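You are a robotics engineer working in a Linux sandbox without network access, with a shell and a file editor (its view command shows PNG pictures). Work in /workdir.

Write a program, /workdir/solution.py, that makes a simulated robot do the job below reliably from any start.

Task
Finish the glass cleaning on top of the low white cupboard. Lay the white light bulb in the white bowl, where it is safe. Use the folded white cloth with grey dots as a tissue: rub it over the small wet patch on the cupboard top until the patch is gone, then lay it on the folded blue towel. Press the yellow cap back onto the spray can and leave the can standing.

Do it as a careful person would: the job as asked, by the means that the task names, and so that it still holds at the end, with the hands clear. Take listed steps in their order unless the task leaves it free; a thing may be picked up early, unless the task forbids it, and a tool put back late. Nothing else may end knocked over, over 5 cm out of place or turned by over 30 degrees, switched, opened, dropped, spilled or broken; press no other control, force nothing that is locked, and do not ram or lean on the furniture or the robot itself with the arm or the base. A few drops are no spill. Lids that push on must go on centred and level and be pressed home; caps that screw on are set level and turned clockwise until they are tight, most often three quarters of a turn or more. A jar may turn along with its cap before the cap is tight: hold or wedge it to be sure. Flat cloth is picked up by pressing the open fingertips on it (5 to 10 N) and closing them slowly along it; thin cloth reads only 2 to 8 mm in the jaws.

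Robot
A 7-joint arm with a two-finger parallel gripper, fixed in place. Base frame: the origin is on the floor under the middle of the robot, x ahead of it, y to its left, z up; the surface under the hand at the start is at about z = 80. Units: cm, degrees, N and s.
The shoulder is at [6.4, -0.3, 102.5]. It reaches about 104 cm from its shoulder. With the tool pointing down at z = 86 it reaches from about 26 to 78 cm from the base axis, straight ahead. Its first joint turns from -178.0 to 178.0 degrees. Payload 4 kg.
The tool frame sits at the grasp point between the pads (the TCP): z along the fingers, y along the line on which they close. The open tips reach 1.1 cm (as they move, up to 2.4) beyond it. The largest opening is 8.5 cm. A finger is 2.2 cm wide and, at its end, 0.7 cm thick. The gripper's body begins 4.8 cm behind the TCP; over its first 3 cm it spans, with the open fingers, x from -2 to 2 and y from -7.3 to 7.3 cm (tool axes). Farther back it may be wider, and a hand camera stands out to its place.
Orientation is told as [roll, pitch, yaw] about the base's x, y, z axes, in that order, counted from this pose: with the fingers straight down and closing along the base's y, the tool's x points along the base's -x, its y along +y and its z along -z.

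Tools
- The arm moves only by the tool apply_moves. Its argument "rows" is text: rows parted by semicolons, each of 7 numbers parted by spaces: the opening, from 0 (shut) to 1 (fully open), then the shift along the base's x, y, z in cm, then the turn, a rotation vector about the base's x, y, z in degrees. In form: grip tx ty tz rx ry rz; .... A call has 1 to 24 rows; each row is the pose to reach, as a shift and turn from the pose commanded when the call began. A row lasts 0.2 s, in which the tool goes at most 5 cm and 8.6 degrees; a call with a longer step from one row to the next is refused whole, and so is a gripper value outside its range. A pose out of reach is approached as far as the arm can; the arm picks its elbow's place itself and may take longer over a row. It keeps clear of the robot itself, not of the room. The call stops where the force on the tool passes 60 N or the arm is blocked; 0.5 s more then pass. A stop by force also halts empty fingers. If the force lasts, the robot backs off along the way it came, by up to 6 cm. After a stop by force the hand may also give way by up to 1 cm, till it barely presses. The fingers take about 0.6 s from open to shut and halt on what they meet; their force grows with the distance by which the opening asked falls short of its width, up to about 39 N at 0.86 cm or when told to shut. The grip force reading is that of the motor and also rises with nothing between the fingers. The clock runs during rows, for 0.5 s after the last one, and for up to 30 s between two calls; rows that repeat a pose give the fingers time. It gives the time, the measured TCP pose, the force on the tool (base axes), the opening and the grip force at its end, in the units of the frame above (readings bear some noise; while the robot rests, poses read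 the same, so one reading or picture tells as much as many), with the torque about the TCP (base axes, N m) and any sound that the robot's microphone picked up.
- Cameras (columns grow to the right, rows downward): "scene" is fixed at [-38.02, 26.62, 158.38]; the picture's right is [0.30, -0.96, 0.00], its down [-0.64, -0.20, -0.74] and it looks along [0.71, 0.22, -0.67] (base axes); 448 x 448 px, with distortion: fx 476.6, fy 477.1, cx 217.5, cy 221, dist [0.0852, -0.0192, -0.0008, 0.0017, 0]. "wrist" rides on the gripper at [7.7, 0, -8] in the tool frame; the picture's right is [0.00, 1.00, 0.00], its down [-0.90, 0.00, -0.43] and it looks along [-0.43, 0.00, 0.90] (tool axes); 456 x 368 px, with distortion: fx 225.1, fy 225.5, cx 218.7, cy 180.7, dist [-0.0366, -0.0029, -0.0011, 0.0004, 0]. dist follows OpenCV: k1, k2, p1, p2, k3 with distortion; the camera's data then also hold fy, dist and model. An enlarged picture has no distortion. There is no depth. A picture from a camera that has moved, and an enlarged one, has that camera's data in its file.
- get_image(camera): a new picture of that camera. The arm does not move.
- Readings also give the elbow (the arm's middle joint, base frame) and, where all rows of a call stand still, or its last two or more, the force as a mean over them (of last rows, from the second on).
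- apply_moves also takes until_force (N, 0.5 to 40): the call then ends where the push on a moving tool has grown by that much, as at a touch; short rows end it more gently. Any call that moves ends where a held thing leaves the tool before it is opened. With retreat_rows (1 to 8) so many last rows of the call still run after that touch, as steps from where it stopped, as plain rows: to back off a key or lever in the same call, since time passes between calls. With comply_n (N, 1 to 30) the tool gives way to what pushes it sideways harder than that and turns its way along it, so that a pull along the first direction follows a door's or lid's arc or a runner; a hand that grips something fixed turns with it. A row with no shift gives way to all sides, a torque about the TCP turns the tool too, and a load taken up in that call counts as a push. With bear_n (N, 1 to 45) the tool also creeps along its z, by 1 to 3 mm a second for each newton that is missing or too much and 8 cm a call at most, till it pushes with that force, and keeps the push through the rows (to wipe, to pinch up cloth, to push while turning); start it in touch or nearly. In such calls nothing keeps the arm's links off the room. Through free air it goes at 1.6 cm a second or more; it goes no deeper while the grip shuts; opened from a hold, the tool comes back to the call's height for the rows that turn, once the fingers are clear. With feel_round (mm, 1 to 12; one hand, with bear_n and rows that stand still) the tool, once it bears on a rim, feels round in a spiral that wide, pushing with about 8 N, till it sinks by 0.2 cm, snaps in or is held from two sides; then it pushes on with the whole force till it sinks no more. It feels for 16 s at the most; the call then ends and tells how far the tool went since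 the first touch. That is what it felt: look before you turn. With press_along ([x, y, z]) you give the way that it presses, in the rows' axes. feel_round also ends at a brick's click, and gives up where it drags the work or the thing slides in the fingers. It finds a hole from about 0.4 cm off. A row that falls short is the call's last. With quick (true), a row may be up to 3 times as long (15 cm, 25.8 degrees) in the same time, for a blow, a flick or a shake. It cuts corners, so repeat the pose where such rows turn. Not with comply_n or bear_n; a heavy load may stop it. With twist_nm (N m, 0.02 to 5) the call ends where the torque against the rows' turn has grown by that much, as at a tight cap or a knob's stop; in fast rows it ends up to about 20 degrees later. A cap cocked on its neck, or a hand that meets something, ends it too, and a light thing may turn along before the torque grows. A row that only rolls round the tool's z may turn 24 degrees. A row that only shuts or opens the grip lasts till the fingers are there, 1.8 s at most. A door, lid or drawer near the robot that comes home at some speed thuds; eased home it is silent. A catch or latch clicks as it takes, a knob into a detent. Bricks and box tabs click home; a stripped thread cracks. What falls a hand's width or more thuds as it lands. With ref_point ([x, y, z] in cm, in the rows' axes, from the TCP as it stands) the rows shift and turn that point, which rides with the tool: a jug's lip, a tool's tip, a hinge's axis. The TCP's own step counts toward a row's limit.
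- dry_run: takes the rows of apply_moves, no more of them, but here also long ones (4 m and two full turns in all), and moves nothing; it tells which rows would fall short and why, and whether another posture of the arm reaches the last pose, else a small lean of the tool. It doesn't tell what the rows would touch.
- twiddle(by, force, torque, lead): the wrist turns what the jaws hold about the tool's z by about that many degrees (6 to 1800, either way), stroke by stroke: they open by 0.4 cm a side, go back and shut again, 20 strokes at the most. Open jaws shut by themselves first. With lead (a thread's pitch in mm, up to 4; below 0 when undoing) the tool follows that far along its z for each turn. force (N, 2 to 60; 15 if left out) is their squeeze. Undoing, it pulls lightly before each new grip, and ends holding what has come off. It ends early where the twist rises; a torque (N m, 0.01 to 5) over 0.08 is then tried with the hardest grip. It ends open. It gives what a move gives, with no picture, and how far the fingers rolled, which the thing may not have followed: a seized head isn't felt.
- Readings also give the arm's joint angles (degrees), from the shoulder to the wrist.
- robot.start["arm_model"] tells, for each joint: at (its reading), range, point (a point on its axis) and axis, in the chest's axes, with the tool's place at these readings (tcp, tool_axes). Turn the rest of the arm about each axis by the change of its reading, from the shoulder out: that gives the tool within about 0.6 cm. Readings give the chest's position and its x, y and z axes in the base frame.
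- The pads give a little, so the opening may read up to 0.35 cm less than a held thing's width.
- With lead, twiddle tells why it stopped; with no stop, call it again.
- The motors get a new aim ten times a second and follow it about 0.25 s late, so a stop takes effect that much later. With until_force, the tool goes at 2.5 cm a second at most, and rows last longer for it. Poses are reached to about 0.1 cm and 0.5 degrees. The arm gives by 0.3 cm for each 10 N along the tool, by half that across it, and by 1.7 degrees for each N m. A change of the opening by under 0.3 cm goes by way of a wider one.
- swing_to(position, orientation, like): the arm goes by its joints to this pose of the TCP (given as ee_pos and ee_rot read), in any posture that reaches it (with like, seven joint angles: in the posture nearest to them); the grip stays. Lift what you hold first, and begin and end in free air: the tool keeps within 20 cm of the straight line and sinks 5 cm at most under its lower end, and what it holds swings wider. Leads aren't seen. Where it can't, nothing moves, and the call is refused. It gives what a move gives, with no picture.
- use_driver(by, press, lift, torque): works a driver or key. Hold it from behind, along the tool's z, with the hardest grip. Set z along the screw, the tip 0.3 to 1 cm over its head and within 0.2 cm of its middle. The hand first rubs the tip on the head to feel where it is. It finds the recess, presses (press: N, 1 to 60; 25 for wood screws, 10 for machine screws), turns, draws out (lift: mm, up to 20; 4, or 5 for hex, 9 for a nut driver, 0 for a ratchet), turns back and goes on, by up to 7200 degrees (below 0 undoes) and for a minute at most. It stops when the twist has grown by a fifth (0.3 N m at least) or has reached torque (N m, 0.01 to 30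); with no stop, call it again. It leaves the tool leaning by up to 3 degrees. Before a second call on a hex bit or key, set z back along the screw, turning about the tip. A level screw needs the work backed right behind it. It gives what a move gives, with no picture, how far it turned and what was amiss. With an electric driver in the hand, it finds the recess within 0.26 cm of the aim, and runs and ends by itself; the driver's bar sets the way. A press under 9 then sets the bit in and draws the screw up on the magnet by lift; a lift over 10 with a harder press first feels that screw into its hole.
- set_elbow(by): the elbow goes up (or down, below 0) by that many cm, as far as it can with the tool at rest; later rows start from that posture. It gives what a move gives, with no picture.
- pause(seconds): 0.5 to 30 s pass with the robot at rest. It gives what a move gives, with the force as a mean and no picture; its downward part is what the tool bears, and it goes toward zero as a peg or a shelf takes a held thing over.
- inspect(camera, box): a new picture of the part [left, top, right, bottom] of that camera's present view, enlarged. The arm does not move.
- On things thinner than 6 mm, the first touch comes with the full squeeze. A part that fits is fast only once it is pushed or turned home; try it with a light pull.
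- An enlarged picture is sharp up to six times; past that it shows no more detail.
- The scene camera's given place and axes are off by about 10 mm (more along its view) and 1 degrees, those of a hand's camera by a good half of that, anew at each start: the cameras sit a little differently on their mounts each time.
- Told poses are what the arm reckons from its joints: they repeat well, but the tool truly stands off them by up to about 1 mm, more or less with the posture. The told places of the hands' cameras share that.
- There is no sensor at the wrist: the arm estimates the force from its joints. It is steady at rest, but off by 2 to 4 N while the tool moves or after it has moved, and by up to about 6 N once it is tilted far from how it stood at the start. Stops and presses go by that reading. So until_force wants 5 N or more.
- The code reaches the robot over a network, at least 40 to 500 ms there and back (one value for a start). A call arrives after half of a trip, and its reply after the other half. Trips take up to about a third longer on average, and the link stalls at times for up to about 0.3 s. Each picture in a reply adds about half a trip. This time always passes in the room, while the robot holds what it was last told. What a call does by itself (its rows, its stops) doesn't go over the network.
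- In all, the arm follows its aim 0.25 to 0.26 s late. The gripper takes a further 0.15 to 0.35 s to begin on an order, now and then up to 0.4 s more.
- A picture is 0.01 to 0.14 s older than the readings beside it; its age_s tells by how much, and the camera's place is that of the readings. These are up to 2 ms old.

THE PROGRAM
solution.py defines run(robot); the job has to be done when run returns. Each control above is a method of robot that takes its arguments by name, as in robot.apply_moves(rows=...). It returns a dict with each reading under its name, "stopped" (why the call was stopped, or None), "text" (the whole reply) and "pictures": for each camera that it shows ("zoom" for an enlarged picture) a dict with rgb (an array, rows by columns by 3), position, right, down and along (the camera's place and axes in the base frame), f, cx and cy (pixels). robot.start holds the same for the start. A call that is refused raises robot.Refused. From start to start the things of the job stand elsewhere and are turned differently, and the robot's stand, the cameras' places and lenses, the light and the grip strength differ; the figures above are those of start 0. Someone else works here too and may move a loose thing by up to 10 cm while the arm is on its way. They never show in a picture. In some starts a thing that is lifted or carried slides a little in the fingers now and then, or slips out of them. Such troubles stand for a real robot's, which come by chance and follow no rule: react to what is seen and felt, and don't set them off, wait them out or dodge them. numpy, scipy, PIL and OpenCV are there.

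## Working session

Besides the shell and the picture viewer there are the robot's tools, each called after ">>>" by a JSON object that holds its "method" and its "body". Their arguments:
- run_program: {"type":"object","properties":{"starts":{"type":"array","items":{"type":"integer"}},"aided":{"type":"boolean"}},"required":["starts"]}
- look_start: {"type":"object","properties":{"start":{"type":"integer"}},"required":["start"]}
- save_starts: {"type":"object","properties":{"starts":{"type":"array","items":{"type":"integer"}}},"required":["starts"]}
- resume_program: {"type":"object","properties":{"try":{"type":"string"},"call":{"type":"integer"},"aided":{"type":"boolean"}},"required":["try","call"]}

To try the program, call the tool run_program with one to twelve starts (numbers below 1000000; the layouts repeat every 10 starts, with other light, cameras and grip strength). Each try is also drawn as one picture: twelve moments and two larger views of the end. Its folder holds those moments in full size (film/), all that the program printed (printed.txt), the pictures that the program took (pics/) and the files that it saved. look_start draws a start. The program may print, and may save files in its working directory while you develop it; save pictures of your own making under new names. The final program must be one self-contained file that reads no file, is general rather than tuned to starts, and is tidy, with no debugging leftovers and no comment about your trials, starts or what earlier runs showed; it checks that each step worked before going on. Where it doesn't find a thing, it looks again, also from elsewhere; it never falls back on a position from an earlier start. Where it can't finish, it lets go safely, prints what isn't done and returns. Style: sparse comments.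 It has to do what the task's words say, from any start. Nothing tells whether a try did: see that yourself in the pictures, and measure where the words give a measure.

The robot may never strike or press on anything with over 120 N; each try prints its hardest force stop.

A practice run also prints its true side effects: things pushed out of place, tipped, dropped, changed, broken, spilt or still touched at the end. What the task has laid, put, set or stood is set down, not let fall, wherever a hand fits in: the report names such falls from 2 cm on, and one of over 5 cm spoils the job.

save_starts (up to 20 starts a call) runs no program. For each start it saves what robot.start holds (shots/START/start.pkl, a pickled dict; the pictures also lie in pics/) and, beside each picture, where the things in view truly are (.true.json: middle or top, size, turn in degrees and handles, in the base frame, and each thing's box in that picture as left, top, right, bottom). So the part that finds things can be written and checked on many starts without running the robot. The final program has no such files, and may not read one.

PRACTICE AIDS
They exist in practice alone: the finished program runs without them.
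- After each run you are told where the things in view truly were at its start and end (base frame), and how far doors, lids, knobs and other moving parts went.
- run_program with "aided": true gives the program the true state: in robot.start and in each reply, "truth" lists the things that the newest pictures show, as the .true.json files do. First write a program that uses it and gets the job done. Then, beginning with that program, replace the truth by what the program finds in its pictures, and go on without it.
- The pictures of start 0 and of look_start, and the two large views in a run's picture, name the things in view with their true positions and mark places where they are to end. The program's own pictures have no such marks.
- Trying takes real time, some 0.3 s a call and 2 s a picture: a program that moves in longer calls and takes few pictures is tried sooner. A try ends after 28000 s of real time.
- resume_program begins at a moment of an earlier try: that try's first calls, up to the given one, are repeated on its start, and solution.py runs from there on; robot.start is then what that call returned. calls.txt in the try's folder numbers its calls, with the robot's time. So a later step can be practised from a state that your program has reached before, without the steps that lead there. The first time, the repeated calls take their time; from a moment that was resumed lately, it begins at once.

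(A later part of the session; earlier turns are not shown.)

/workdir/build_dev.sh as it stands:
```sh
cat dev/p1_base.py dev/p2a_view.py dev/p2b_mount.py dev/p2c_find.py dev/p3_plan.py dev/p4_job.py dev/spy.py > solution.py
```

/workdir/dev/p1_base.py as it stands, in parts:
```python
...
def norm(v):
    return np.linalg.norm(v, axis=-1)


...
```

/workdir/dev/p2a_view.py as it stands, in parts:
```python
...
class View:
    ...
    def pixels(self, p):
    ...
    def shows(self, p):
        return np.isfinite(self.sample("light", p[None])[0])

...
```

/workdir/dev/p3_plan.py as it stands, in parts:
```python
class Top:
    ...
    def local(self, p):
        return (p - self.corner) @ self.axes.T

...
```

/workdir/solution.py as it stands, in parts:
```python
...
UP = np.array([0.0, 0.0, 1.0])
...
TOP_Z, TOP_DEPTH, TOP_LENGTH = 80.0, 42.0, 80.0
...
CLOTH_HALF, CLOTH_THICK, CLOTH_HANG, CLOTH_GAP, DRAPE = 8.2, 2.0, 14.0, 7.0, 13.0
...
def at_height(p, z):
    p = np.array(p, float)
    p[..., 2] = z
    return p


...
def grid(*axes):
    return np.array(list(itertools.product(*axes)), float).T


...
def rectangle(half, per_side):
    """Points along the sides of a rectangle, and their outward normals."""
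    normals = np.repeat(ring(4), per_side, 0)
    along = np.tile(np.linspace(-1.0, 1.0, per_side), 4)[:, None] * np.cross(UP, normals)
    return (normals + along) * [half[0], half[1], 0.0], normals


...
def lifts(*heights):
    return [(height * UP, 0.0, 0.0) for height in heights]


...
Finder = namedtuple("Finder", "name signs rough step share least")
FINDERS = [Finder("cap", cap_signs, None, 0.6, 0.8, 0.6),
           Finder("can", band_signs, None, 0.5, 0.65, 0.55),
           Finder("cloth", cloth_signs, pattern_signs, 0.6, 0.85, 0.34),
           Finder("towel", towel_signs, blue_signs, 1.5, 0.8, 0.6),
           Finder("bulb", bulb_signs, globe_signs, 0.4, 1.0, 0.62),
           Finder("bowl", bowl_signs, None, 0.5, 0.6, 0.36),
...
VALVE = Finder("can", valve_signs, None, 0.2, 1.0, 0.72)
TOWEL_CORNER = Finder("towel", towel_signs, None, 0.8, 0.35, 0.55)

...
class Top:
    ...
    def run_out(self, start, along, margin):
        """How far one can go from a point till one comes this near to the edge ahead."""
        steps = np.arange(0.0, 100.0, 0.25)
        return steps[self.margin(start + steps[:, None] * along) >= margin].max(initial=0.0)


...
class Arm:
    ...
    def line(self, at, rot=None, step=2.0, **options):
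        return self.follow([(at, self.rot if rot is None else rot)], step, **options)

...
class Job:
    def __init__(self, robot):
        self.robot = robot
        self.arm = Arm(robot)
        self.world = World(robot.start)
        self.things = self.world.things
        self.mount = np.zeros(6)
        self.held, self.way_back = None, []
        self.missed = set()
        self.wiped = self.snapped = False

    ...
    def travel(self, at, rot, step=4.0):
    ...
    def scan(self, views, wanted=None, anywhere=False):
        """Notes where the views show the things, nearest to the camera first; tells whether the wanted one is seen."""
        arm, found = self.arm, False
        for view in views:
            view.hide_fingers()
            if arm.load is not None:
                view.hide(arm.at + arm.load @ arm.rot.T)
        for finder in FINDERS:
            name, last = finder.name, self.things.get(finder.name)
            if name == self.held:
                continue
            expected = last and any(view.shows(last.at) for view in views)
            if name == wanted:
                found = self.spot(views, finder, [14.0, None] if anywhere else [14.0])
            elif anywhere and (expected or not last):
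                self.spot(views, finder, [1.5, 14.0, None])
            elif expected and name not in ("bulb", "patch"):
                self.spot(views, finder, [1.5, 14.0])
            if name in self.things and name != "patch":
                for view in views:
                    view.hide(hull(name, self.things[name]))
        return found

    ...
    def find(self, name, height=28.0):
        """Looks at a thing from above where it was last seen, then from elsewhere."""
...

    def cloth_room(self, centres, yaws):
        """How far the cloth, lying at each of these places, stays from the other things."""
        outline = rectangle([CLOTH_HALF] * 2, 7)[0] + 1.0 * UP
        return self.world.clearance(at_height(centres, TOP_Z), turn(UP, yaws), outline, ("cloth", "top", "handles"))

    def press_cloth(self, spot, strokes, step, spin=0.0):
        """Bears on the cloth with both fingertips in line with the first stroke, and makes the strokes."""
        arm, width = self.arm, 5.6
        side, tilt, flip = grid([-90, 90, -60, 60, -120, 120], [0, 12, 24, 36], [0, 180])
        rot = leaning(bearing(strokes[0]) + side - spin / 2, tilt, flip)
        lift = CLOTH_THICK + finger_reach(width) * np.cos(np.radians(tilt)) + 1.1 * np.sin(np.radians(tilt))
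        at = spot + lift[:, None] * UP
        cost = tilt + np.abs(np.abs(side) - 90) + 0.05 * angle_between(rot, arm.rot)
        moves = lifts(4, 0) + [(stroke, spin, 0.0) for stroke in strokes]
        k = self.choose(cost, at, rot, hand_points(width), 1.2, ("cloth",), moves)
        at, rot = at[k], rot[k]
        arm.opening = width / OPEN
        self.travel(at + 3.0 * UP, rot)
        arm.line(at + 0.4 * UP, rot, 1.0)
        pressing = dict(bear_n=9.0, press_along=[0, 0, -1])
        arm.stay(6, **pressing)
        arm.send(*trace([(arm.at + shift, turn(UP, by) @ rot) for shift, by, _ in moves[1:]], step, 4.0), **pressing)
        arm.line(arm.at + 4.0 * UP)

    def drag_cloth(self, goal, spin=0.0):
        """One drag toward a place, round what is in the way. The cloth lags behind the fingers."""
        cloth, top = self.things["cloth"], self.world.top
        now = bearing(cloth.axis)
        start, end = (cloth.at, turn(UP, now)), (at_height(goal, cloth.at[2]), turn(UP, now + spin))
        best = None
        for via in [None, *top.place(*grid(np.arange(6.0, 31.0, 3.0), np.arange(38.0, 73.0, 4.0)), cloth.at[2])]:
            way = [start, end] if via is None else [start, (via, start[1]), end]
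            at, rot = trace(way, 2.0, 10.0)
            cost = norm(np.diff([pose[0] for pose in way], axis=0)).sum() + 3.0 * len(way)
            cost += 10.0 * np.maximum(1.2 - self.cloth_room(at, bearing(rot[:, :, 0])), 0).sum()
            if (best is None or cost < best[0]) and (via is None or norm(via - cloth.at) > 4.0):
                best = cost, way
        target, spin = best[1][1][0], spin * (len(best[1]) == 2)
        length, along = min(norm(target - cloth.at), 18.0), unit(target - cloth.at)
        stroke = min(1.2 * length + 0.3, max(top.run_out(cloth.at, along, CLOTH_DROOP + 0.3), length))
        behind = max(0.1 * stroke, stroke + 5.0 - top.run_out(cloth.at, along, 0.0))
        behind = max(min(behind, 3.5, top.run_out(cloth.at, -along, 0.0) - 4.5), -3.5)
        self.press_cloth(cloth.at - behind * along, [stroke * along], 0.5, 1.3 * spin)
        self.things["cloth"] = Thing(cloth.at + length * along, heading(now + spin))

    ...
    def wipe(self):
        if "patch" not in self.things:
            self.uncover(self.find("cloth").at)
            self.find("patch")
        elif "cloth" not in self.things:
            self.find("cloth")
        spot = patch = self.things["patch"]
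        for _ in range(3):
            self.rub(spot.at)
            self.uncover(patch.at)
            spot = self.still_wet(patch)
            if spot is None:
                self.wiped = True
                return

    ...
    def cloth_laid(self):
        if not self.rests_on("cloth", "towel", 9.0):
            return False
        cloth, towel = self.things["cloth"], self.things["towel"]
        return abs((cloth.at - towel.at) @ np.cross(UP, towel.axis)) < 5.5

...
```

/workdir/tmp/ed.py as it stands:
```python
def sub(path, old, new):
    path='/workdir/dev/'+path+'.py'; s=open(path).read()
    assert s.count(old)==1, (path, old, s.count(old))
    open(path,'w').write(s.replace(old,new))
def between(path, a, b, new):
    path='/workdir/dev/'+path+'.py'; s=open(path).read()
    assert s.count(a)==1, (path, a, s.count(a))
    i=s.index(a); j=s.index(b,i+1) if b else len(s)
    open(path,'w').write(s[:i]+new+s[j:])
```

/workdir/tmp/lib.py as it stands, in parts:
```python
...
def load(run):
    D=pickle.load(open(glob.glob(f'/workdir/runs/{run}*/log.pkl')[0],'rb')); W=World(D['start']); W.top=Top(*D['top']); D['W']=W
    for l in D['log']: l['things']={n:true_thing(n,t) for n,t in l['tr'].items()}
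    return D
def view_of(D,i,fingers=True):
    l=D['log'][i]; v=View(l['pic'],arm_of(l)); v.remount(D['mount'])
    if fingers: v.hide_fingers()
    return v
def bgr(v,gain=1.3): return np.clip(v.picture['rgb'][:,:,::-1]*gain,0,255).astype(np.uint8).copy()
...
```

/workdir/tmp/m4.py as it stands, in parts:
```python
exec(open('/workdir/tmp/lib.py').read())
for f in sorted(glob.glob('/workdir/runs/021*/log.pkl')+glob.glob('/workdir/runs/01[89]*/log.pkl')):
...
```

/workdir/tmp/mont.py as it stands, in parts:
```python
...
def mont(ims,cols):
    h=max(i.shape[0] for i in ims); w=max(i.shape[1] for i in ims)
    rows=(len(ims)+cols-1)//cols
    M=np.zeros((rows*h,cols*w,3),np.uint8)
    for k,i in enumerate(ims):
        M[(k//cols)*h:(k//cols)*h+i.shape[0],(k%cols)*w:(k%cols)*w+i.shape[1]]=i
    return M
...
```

>>> {"method": "run_program", "body": {"starts": [210,211,212,214,215,217], "aided": true}}

```text
start 210: the program ran to its end; ended at 402 s after 185 calls; force stops 0; side effects: none; picture: runs/023_start210/film.png
truly, at the start (base frame, cm): light bulb middle [19.3, 75.5, 82.9], turned -150.0 degrees; serving bowl middle [52.5, 39.8, 84.0], turned -135.0 degrees; folded cleaning cloth middle [14.8, 46.1, 81.0], turned 112.0 degrees; folded hand towel middle [33.2, 29.0, 82.7], turned -135.0 degrees; furniture polish can middle [22.7, 64.7, 89.7], turned -100.0 degrees; lid middle [37.5, 54.5, 82.6], turned -135.0 degrees
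truly, at the end (base frame, cm): light bulb middle [52.6, 39.8, 83.7], turned -156.0 degrees; serving bowl middle [52.6, 39.8, 84.0], turned -135.0 degrees; folded cleaning cloth middle [33.1, 27.3, 86.5], turned 99.0 degrees; folded hand towel middle [33.2, 29.0, 82.7], turned -135.0 degrees; furniture polish can middle [22.7, 64.8, 89.7], turned -100.0 degrees; lid middle [22.7, 64.8, 99.0], turned -132.0 degrees
truly, parts that move: left low cupboard door turns from 0 (shut) to 108 (open) degrees: 0 at the start, 0 to 0 on the way, -0 at the end; right low cupboard door turns from 0 (shut) to 108 (open) degrees: 0 at the start, 0 to 0.1 on the way, 0.1 at the end
{'cloth': [20, 21], 'cap': [16]}
find_top ok call 10 pic 5 t 16.9 cpu 9
   {'cap': [32.9, 36.2], 'can': [29.7, 53.8], 'cloth': [11.2, 46.1], 'towel': [11.9, 20.5], 'bulb': [32.8, 64.4], 'bowl': [33.3, 15.0], 'patch': [14.6, 65.9]}
stow_bulb ok call 28 pic 9 t 60.8 cpu 6
  DROP cloth row 6 at [ 7.1 50.3 99.3] call 57
lay_cloth: it slipped out of the fingers
   call 59 ['lay_cloth:1314', 'bring:1026', 'travel:804', 'follow:755', 'send:744', 'take:726'] [ 9.05 46.24 99.26] 0.0
  DROP cloth row 7 at [  7.5  44.5 100.9] call 90
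lay_cloth: it slipped out of the fingers
   call 92 ['lay_cloth:1314', 'bring:1026', 'travel:804', 'follow:755', 'send:744', 'take:726'] [ 13.53  42.47 100.89] 0.0
  MOVED cloth [32.8, 28.2, 88.3] 96.0 -> [33.1, 27.3, 86.5] 99.0 0 call 137 hand [27.87, 15.72, 97.52]
lay_cloth ok call 141 pic 30 t 337.7 cpu 15
  DROP cap row 11 at [ 23.5  48.8 103.5] call 151
  call 152 thud  [21.76, 56.72, 103.55] 6.43 
fit_cap: it slipped out of the fingers
   call 153 ['fit_cap:1455', 'bring:1026', 'travel:804', 'follow:755', 'send:744', 'take:726'] [ 21.76  56.72 103.55] 4.44
  call 176 snap stopped in row 11: the force on the tool changed by as much  [22.68, 64.65, 99.33] 5.68 
fit_cap ok call 179 pic 41 t 395.6 cpu 3
END [('stow_bulb', True), ('lay_cloth', True), ('fit_cap', True)]

start 211: the program ran to its end; ended at 357 s after 199 calls; force stops 0; side effects: folded cloth tipped; picture: runs/023_start211/film.png
truly, at the start (base frame, cm): light bulb middle [17.7, 74.2, 82.9], turned 103.0 degrees; serving bowl middle [56.1, 43.4, 84.0], turned -135.0 degrees; folded cleaning cloth middle [22.0, 48.3, 81.0], turned 43.0 degrees; folded hand towel middle [36.8, 32.5, 82.7], turned -135.0 degrees; furniture polish can middle [30.3, 65.2, 89.7], turned 79.0 degrees
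truly, at the end (base frame, cm): light bulb middle [55.9, 43.3, 83.8], turned 97.0 degrees; serving bowl middle [56.1, 43.4, 84.0], turned -135.0 degrees; folded cleaning cloth middle [10.9, 51.6, 86.7], turned -38.0 degrees; folded hand towel middle [36.8, 32.5, 82.7], turned -135.0 degrees; furniture polish can middle [30.2, 65.1, 89.7], turned 79.0 degrees; lid middle [30.2, 65.1, 99.0], turned -100.0 degrees
truly, parts that move: left low cupboard door turns from 0 (shut) to 108 (open) degrees: 0 at the start, 0 to 0 on the way, 0 at the end; right low cupboard door turns from 0 (shut) to 108 (open) degrees: 0 at the start, 0 to 0 on the way, 0 at the end
{'cloth': [17, 8], 'cap': [12]}
find_top ok call 10 pic 5 t 18.0 cpu 9
   {'cap': [32.9, 36.2], 'can': [30.2, 48.6], 'cloth': [12.6, 42.1], 'towel': [11.4, 20.8], 'bulb': [29.2, 65.8], 'bowl': [33.4, 15.0], 'patch': [14.6, 66.0]}
stow_bulb ok call 27 pic 9 t 63.2 cpu 5
  DROP cloth row 3 at [ 5.4 53.5 98.3] call 54
lay_cloth: it slipped out of the fingers
   call 56 ['lay_cloth:1314', 'bring:1026', 'travel:804', 'follow:755', 'send:744', 'take:726'] [ 9.22 50.75 98.32] 0.0
lay_cloth: cannot find the cloth
   call 78 ['lay_cloth:1296', 'find:1001'] [ 39.71  32.43 111.87] 8.51
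lay_cloth: cannot find the cloth
   call 97 ['lay_cloth:1296', 'find:1001'] [ 19.26  68.64 111.8 ] 8.51
lay_cloth: cannot find the cloth
   call 116 ['lay_cloth:1296', 'find:1001'] [ 39.78  32.46 111.91] 8.51
lay_cloth: cannot find the cloth
   call 135 ['lay_cloth:1296', 'find:1001'] [ 19.34  68.57 111.82] 8.51
lay_cloth: cannot find the cloth
   call 154 ['lay_cloth:1296', 'find:1001'] [ 39.77  32.45 111.9 ] 8.51
lay_cloth FAILED call 155 pic 58 t 288.4 cpu 32
  DROP cap row 7 at [25.  39.7 98.4] call 165
fit_cap: it slipped out of the fingers
   call 167 ['fit_cap:1455', 'bring:1026', 'travel:804', 'follow:755', 'send:744', 'take:726'] [33.01 54.88 98.45] 4.44
  call 190 snap stopped in row 12: the force on the tool changed by as much  [30.41, 65.51, 99.28] 5.59 
fit_cap ok call 193 pic 69 t 349.6 cpu 4
END [('stow_bulb', True), ('lay_cloth', False), ('fit_cap', True)]

start 212: the program ran to its end; ended at 498 s after 279 calls; force stops 0; side effects: none; picture: runs/023_start212/film.png
truly, at the start (base frame, cm): light bulb middle [10.8, 84.4, 82.9], turned 39.0 degrees; serving bowl middle [52.5, 39.8, 84.0], turned -135.0 degrees; folded cleaning cloth middle [14.7, 48.2, 81.0], turned 69.0 degrees; folded hand towel middle [33.2, 29.0, 82.7], turned -135.0 degrees; furniture polish can middle [27.7, 66.5, 89.7], turned -104.0 degrees
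truly, at the end (base frame, cm): light bulb middle [52.3, 39.4, 83.9], turned 49.0 degrees; serving bowl middle [52.5, 39.8, 84.0], turned -135.0 degrees; folded cleaning cloth middle [12.0, 51.1, 82.9], turned 165.0 degrees; folded hand towel middle [33.3, 28.9, 82.7], turned -135.0 degrees; furniture polish can middle [27.7, 66.4, 89.7], turned -105.0 degrees; lid middle [27.7, 66.4, 99.0], turned -133.0 degrees
truly, parts that move: left low cupboard door turns from 0 (shut) to 108 (open) degrees: 0 at the start, 0 to 0 on the way, -0 at the end; right low cupboard door turns from 0 (shut) to 108 (open) degrees: 0 at the start, 0 to 0 on the way, 0 at the end
{'cloth': [13, 20], 'cap': [13]}
find_top ok call 10 pic 5 t 13.9 cpu 9
   {'cap': [32.8, 36.6], 'can': [34.1, 51.8], 'cloth': [12.3, 47.8], 'towel': [11.7, 21.0], 'bulb': [37.6, 76.2], 'bowl': [33.2, 15.5], 'patch': [14.6, 66.2]}
stow_bulb ok call 27 pic 9 t 54.9 cpu 4
  DROP cloth row 13 at [ 4.7 63.7 97.4] call 60
lay_cloth: it slipped out of the fingers
   call 62 ['lay_cloth:1300', 'take_cloth:1274', 'follow:755', 'send:744', 'take:726'] [-1.78 53.28 97.35] 0.0
  DROP cloth row 6 at [ 6.8 49.8 97.7] call 100
lay_cloth: it slipped out of the fingers
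   call 102 ['lay_cloth:1314', 'bring:1026', 'travel:804', 'follow:755', 'send:744', 'take:726'] [ 9.63 45.04 97.76] 0.0
lay_cloth: cannot find the cloth
   call 124 ['lay_cloth:1296', 'find:1001'] [ 16.22  64.54 111.85] 8.52
lay_cloth: cannot find the cloth
   call 143 ['lay_cloth:1296', 'find:1001'] [ 36.47  28.55 111.83] 8.52
lay_cloth: cannot find the cloth
   call 162 ['lay_cloth:1296', 'find:1001'] [ 16.15  64.56 111.82] 8.52
lay_cloth: cannot find the cloth
   call 181 ['lay_cloth:1296', 'find:1001'] [ 36.45  28.42 111.83] 8.52
lay_cloth FAILED call 182 pic 58 t 329.4 cpu 33
  DROP cap row 8 at [28.2 46.5 99.1] call 192
  call 193 thud  [27.13, 57.84, 99.03] 6.48 
fit_cap: it slipped out of the fingers
   call 194 ['fit_cap:1455', 'bring:1026', 'travel:804', 'follow:755', 'send:744', 'take:726'] [27.13 57.84 99.03] 4.44
  spot towel pic 75 err 2.8 at [12.4 19.  80. ] from [13.5 21.2 80. ]
  call 270 snap stopped in row 12: the force on the tool changed by as much  [27.8, 66.47, 99.3] 5.68 
fit_cap ok call 273 pic 81 t 491.7 cpu 6
END [('stow_bulb', True), ('lay_cloth', False), ('fit_cap', True)]

start 214: the program ran to its end; ended at 680 s after 337 calls; force stops 0; side effects: folded hand towel was pushed out of place; picture: runs/023_start214/film.png
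truly, at the start (base frame, cm): light bulb middle [54.3, 56.9, 82.9], turned -180.0 degrees; serving bowl middle [65.3, -4.0, 84.0], turned 180.0 degrees; folded cleaning cloth middle [46.4, 24.9, 81.0], turned 11.0 degrees; folded hand towel middle [44.0, 2.0, 82.7], turned 180.0 degrees; furniture polish can middle [65.7, 25.4, 89.7], turned 102.0 degrees
truly, at the end (base frame, cm): light bulb middle [65.5, -4.1, 83.8], turned 175.0 degrees; serving bowl middle [65.5, -4.1, 84.0], turned 180.0 degrees; folded cleaning cloth middle [36.5, 48.1, 84.5], turned -24.0 degrees; folded hand towel middle [38.4, 39.1, 82.3], turned -175.0 degrees; furniture polish can middle [65.7, 25.4, 89.7], turned 102.0 degrees; lid middle [65.7, 25.4, 99.0], turned -139.0 degrees
truly, parts that move: left low cupboard door turns from 0 (shut) to 108 (open) degrees: 0 at the start, 0 to 0 on the way, 0 at the end; right low cupboard door turns from 0 (shut) to 108 (open) degrees: 0 at the start, 0 to 0 on the way, 0 at the end
{'cloth': [32, 9], 'cap': [13]}
find_top ok call 10 pic 5 t 18.7 cpu 8
   {'cap': [33.2, 36.3], 'can': [33.8, 44.3], 'cloth': [13.6, 46.0], 'towel': [12.2, 20.6], 'bulb': [20.0, 76.3], 'bowl': [33.4, 15.0], 'patch': [14.7, 65.9]}
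stow_bulb ok call 27 pic 9 t 63.4 cpu 4
  spot cloth pic 11 err 0.2 at [ 8.4 54.5 80. ] from [ 7.4 60.3 80. ]
  DROP cloth row 18 at [ 10.3  23.2 102.2] call 61
lay_cloth: it slipped out of the fingers
   call 63 ['lay_cloth:1314', 'bring:1026', 'travel:804', 'follow:755', 'send:744', 'take:726'] [ 42.22   4.35 102.16] 0.0
  not seen cloth pic 20 [0.16]
  spot towel pic 23 err 0.4 at [ 9.4 42.  80. ] from [12.  21.4 80. ]
  not seen cloth pic 24 [0.3]
  not seen cloth pic 29 [0.23]
  spot towel pic 32 err 0.5 at [ 6.9 60.1 80. ] from [ 9.  42.5 80. ]
lay_cloth: the cloth does not come to the edge
   call 177 ['lay_cloth:1300', 'take_cloth:1261', 'present_cloth:1257'] [36.58 47.79 93.19] 5.6
  spot towel pic 41 err 0.6 at [ 6.2 57.4 80. ] from [ 6.9 60.1 80. ]
  not seen cloth pic 42 [0.21]
  not seen cloth pic 46 [0.27]
  not seen cloth pic 50 [0.22]
lay_cloth: cannot find the cloth
   call 199 ['lay_cloth:1300', 'take_cloth:1261', 'present_cloth:1248', 'find:1001'] [37.39 39.15 97.83] 8.48
  not seen cloth pic 52 [0.29]
  not seen cloth pic 56 [0.31]
  not seen cloth pic 60 [0.3]
lay_cloth: cannot find the cloth
   call 221 ['lay_cloth:1300', 'take_cloth:1261', 'present_cloth:1248', 'find:1001'] [37.41 39.15 97.81] 8.48
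  not seen cloth pic 62 [0.26]
  not seen cloth pic 66 [0.31]
  not seen cloth pic 70 [0.23]
lay_cloth: cannot find the cloth
   call 243 ['lay_cloth:1300', 'take_cloth:1261', 'present_cloth:1248', 'find:1001'] [37.39 39.14 97.82] 8.48
  not seen cloth pic 72 [0.25]
  not seen cloth pic 76 [0.31]
  not seen cloth pic 80 [0.24]
lay_cloth: cannot find the cloth
   call 265 ['lay_cloth:1300', 'take_cloth:1261', 'present_cloth:1248', 'find:1001'] [37.35 39.26 97.78] 8.48
lay_cloth FAILED call 267 pic 81 t 543.8 cpu 52
  DROP cap row 8 at [26.9 39.5 99.6] call 277
  call 278 thud  [58.87, 20.5, 99.69] 6.48 
fit_cap: it slipped out of the fingers
   call 279 ['fit_cap:1455', 'bring:1026', 'travel:804', 'follow:755', 'send:744', 'take:726'] [58.87 20.5  99.69] 4.48
  call 328 snap stopped in row 9: the force on the tool changed by as much a [65.81, 25.38, 99.22] 5.68 
fit_cap ok call 331 pic 98 t 670.3 cpu 7
END [('stow_bulb', True), ('lay_cloth', False), ('fit_cap', True)]

start 215: the program ran to its end; ended at 393 s after 190 calls; force stops 0; side effects: none; picture: runs/023_start215/film.png
truly, at the start (base frame, cm): light bulb middle [16.0, 78.3, 82.9], turned 115.0 degrees; serving bowl middle [56.1, 43.4, 84.0], turned -135.0 degrees; folded cleaning cloth middle [21.1, 52.8, 81.0], turned -26.0 degrees; folded hand towel middle [36.8, 32.5, 82.7], turned -135.0 degrees; furniture polish can middle [27.6, 70.2, 89.7], turned -60.0 degrees; lid middle [41.0, 58.0, 82.6], turned -135.0 degrees
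truly, at the end (base frame, cm): light bulb middle [55.9, 43.1, 83.8], turned 117.0 degrees; serving bowl middle [56.1, 43.4, 84.0], turned -135.0 degrees; folded cleaning cloth middle [36.9, 30.9, 86.5], turned 0.0 degrees; folded hand towel middle [36.8, 32.5, 82.7], turned -135.0 degrees; furniture polish can middle [27.6, 70.2, 89.7], turned -60.0 degrees
truly, parts that move: left low cupboard door turns from 0 (shut) to 108 (open) degrees: 0 at the start, 0 to 0 on the way, 0 at the end; right low cupboard door turns from 0 (shut) to 108 (open) degrees: 0 at the start, 0 to 0 on the way, 0 at the end
{'cloth': [15, 19], 'cap': [10]}
find_top ok call 11 pic 5 t 15.9 cpu 9
   {'cap': [33.1, 36.5], 'can': [32.2, 54.5], 'cloth': [15.2, 47.0], 'towel': [12.3, 21.5], 'bulb': [30.4, 70.4], 'bowl': [33.4, 15.4], 'patch': [14.5, 66.0]}
stow_bulb ok call 28 pic 9 t 58.8 cpu 5
  DROP cloth row 1 at [ 5.  60.5 97.8] call 63
lay_cloth: it slipped out of the fingers
   call 65 ['lay_cloth:1314', 'bring:1026', 'travel:804', 'follow:755', 'send:744', 'take:726'] [ 3.89 55.16 97.8 ] 0.0
  DROP cloth row 5 at [ 5.5 50.4 99.4] call 95
lay_cloth: it slipped out of the fingers
   call 97 ['lay_cloth:1314', 'bring:1026', 'travel:804', 'follow:755', 'send:744', 'take:726'] [11.33 48.29 99.45] 0.0
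  MOVED cloth [37.0, 31.1, 88.1] -3.0 -> [36.9, 30.9, 86.5] 0.0 0 call 142 hand [29.73, 18.96, 97.39]
lay_cloth ok call 146 pic 31 t 329.9 cpu 15
  DROP cap row 5 at [29.1 43.2 94.7] call 156
  call 157 thud  [33.13, 59.88, 94.67] 6.41 
fit_cap: it slipped out of the fingers
   call 158 ['fit_cap:1455', 'bring:1026', 'travel:804', 'follow:755', 'send:744', 'take:726'] [33.13 59.89 94.67] 4.4
  call 181 snap stopped in row 12: the force on the tool changed by as much  [27.6, 70.22, 99.27] 5.68 
fit_cap ok call 184 pic 42 t 386.6 cpu 3
END [('stow_bulb', True), ('lay_cloth', True), ('fit_cap', True)]

start 217: the program ran to its end; ended at 464 s after 211 calls; force stops 0; side effects: none; picture: runs/023_start217/film.png
truly, at the start (base frame, cm): light bulb middle [27.5, 79.6, 82.9], turned -57.0 degrees; serving bowl middle [56.1, 43.4, 84.0], turned -135.0 degrees; folded cleaning cloth middle [24.1, 51.8, 81.0], turned -63.0 degrees; folded hand towel middle [36.8, 32.5, 82.7], turned -135.0 degrees; furniture polish can middle [35.7, 67.3, 89.7], turned -48.0 degrees
truly, at the end (base frame, cm): light bulb middle [56.8, 44.5, 83.8], turned -64.0 degrees; serving bowl middle [55.9, 43.7, 84.0], turned -136.0 degrees; folded cleaning cloth middle [37.0, 32.1, 86.5], turned -83.0 degrees; folded hand towel middle [36.9, 32.5, 82.7], turned -135.0 degrees; furniture polish can middle [35.7, 67.2, 89.7], turned -48.0 degrees; lid middle [35.7, 67.2, 99.0], turned -131.0 degrees
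truly, parts that move: left low cupboard door turns from 0 (shut) to 108 (open) degrees: 0 at the start, 0 to 0 on the way, -0 at the end; right low cupboard door turns from 0 (shut) to 108 (open) degrees: 0 at the start, 0 to 0 on the way, 0 at the end
{'cloth': [27, 17], 'cap': [10]}
  call 1 None  [-4.72, 37.39, 110.99] 8.52 ["row 1 (row 1: the arm would meet the robot's body; short by 1.0 cm and 0.0 degrees)"]
find_top ok call 11 pic 5 t 15.3 cpu 9
   {'cap': [32.9, 36.4], 'can': [35.7, 46.6], 'cloth': [16.5, 44.0], 'towel': [12.1, 20.6], 'bulb': [38.3, 58.9], 'bowl': [33.2, 15.2], 'patch': [14.6, 66.1]}
stow_bulb ok call 29 pic 9 t 64.0 cpu 7
  DROP cloth row 13 at [  7.2  35.  103. ] call 66
lay_cloth: it slipped out of the fingers
   call 68 ['lay_cloth:1314', 'bring:1026', 'travel:804', 'follow:755', 'send:744', 'take:726'] [ 23.66  38.69 102.94] 0.0
  DROP cloth row 3 at [ 5.9 54.4 98.8] call 108
lay_cloth: it slipped out of the fingers
   call 110 ['lay_cloth:1314', 'bring:1026', 'travel:804', 'follow:755', 'send:744', 'take:726'] [ 8.97 51.41 98.67] 0.0
  spot cloth pic 24 err 3.4 at [10.6 54.6 80. ] from None
  MOVED cloth [2.6, 60.6, 83.1] -77.0 -> [3.1, 60.8, 81.0] -78.0 0 call 133 hand [3.06, 51.87, 97.82]
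  MOVED cloth [36.9, 32.4, 88.3] -86.0 -> [37.0, 32.1, 86.5] -83.0 0 call 163 hand [30.61, 18.73, 97.39]
lay_cloth ok call 167 pic 33 t 394.6 cpu 16
  DROP cap row 5 at [29.4 39.3 97.1] call 177
  call 178 thud  [36.28, 57.49, 97.14] 6.44 
fit_cap: it slipped out of the fingers
   call 179 ['fit_cap:1455', 'bring:1026', 'travel:804', 'follow:755', 'send:744', 'take:726'] [36.27 57.49 97.14] 4.44
  call 202 snap stopped in row 14: the force on the tool changed by as much  [35.73, 67.29, 99.17] 5.68 
fit_cap ok call 205 pic 44 t 456.3 cpu 3
END [('stow_bulb', True), ('lay_cloth', True), ('fit_cap', True)]
```

```bash
cd /workdir && cat > tmp/g7.py <<'E'
exec(open('/workdir/tmp/lib.py').read())
ims=[]
for a in sys.argv[3:]:
    run,_,idx=a.partition(':'); D=load(run)
    for i in [j for x in idx.split(',') for j in (range(int(x.split('-')[0]),int(x.split('-')[-1])+1))]:
        if i>=len(D['log']): continue
        l=D['log'][i]; v=view_of(D,i); t=l['tr']['cloth']; c=np.array(t['centre'])
        if not v.shows(c): continue
        x,y=v.pixels(c); w=int(225*30/norm(v.at-c)); im=cv2.getRectSubPix(bgr(v,1.3),(w,w),(float(x),float(y))); im=cv2.resize(im,(400,400),interpolation=cv2.INTER_CUBIC)
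        q=max([f[-1] for f in l['fits'] if f[0]=='cloth'],default=0)
        cv2.putText(im,f"{run[-3:]}:{i} {D['W'].top.local(c).round(1)} t{t['tilt']} q{q:.2f}",(5,14),0,0.5,(0,0,255),1); ims.append(im)
cv2.imwrite(sys.argv[1],mont(ims,int(sys.argv[2])))
E
OMP_NUM_THREADS=1 python tmp/g7.py tmp/o.png 4 023_start211:13-18 023_start212:22-26 023_start214:14-20,24,25
```

```text
(no output)
```

View /workdir/tmp/o.png

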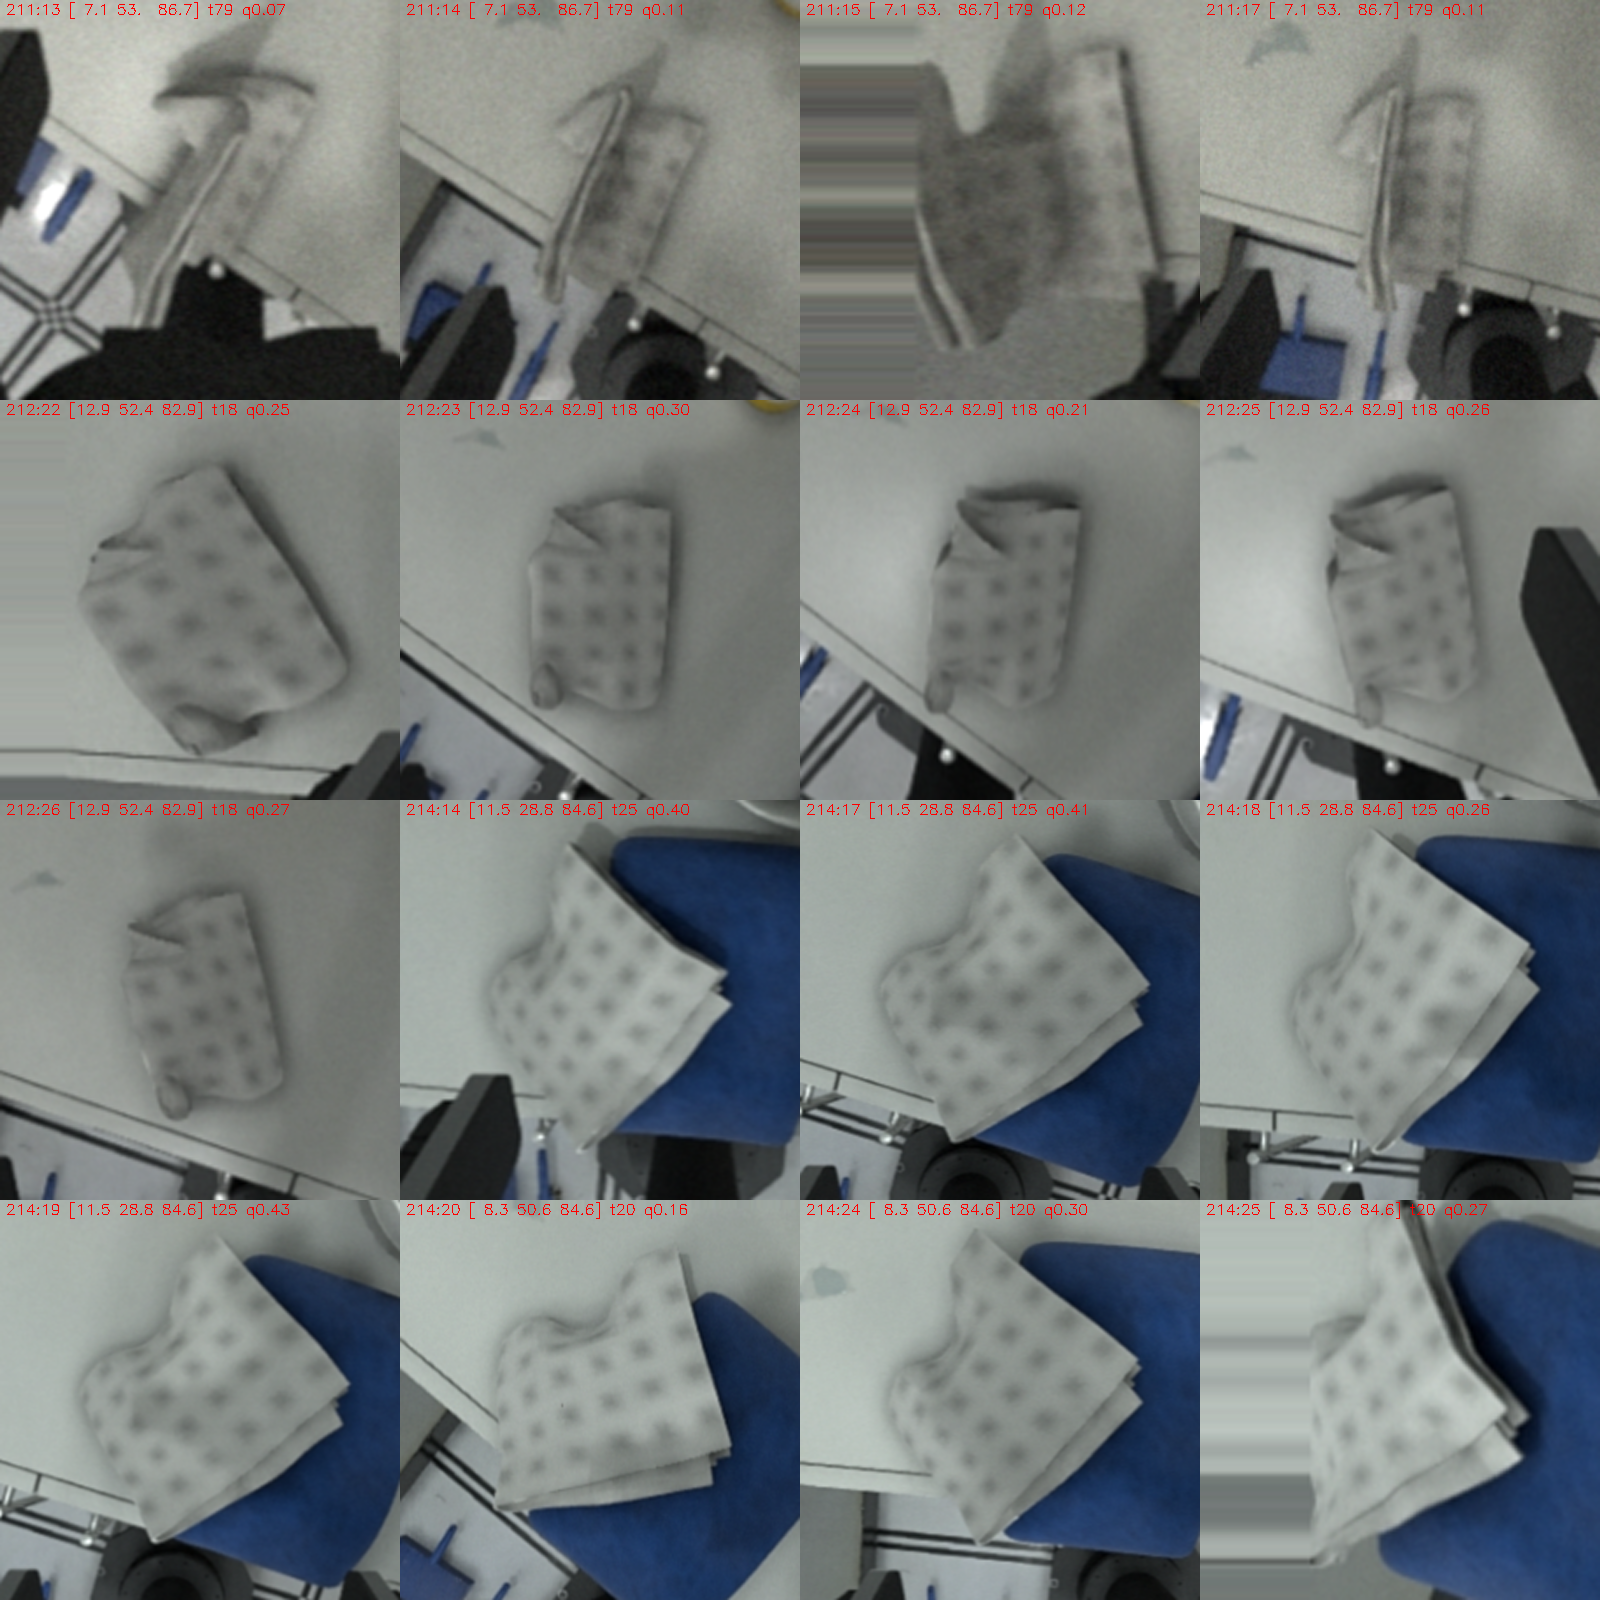

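```bash
cd /workdir && cat > tmp/e.py <<'E'
exec(open('/workdir/tmp/ed.py').read())
sub('p4_job','''        behind = max(min(behind, 3.5, top.run_out(cloth.at, -along, 0.0) - 4.5), -3.5)
        self.press_cloth(cloth.at - behind * along, [stroke * along], 0.5, 1.3 * spin)
''','''        free = min(top.run_out(cloth.at, -along, 0.0) - 4.5, self.cloth_room(cloth.at[None], [now], 0.0)[0] - 3.4)
        self.press_cloth(cloth.at - max(min(behind, free, 3.5), -5.5) * along, [stroke * along], 0.5, 1.3 * spin)
''')
sub('p4_job','''    def cloth_room(self, centres, yaws):''','''    def cloth_room(self, centres, yaws, half=CLOTH_HALF):''')
sub('p4_job','''rectangle([CLOTH_HALF] * 2, 7)[0] + 1.0 * UP''','''rectangle([half] * 2, 7)[0] + 1.0 * UP''')
sub('p4_job','''grid([-90, 90, -60, 60, -120, 120], [0, 12, 24, 36], [0, 180])''','''grid([-90, 90, -60, 60, -120, 120, 0, 180], [0, 12, 24, 36], [0, 180])''')
sub('p4_job','''        at = spot + lift[:, None] * UP
''','''        at = at_height(spot, TOP_Z) + lift[:, None] * UP
''')
sub('p4_job','''        self.travel(at + 3.0 * UP, rot)
        arm.line(at + 0.4 * UP, rot, 1.0)
''','''        self.travel(at + 5.0 * UP, rot)
        arm.line(at + 0.4 * UP, rot, 1.0, until_force=12.0)
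''')
sub('p4_job','''moves = lifts(4, 0) + [(stroke''','''moves = lifts(5, 0) + [(stroke''')
sub('p4_job','''@ np.cross(UP, towel.axis)) < 5.5''','''@ np.cross(UP, towel.axis)) < 6.5''')
sub('p4_job','''        self.missed = set()
''','''        self.finders = {finder.name: finder for finder in FINDERS}
        self.missed = set()
''')
sub('p4_job','''        for finder in FINDERS:
            name, last = finder.name, self.things.get(finder.name)
''','''        for name, finder in self.finders.items():
            last = self.things.get(name)
''')
sub('p4_job','''        if "cloth" not in self.things:
            self.find("cloth")
        if self.cloth_laid():''','''        if "cloth" not in self.things:
            self.finders["cloth"] = CRUMPLED_CLOTH
            self.find("cloth")
        if self.cloth_laid():''')
sub('p2c_find','''TOWEL_CORNER =''','''CRUMPLED_CLOTH = Finder("cloth", cloth_signs, pattern_signs, 0.6, 0.85, 0.19)
TOWEL_CORNER =''')
E
python tmp/e.py; cat > dev/x_d1.py <<'E'
SEED=0
PLAN=lambda rng: dict(bulb=[int(rng.integers(8,30))],cloth=[int(rng.integers(27,33)),int(rng.integers(10,22))])
STEPS=lambda j: [(j.stow_bulb,j.bulb_stowed),(j.lay_cloth,j.cloth_laid)]
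E
sed -i 's/(2.5 if held==.cloth. else 0.8)/(2.5 if held=="cloth" else 1.0)/' dev/x_drop.py
sh build_dev.sh; cat dev/x_drop.py dev/x_d1.py >> solution.py; python -c "import solution"
```

```text
(no output)
```

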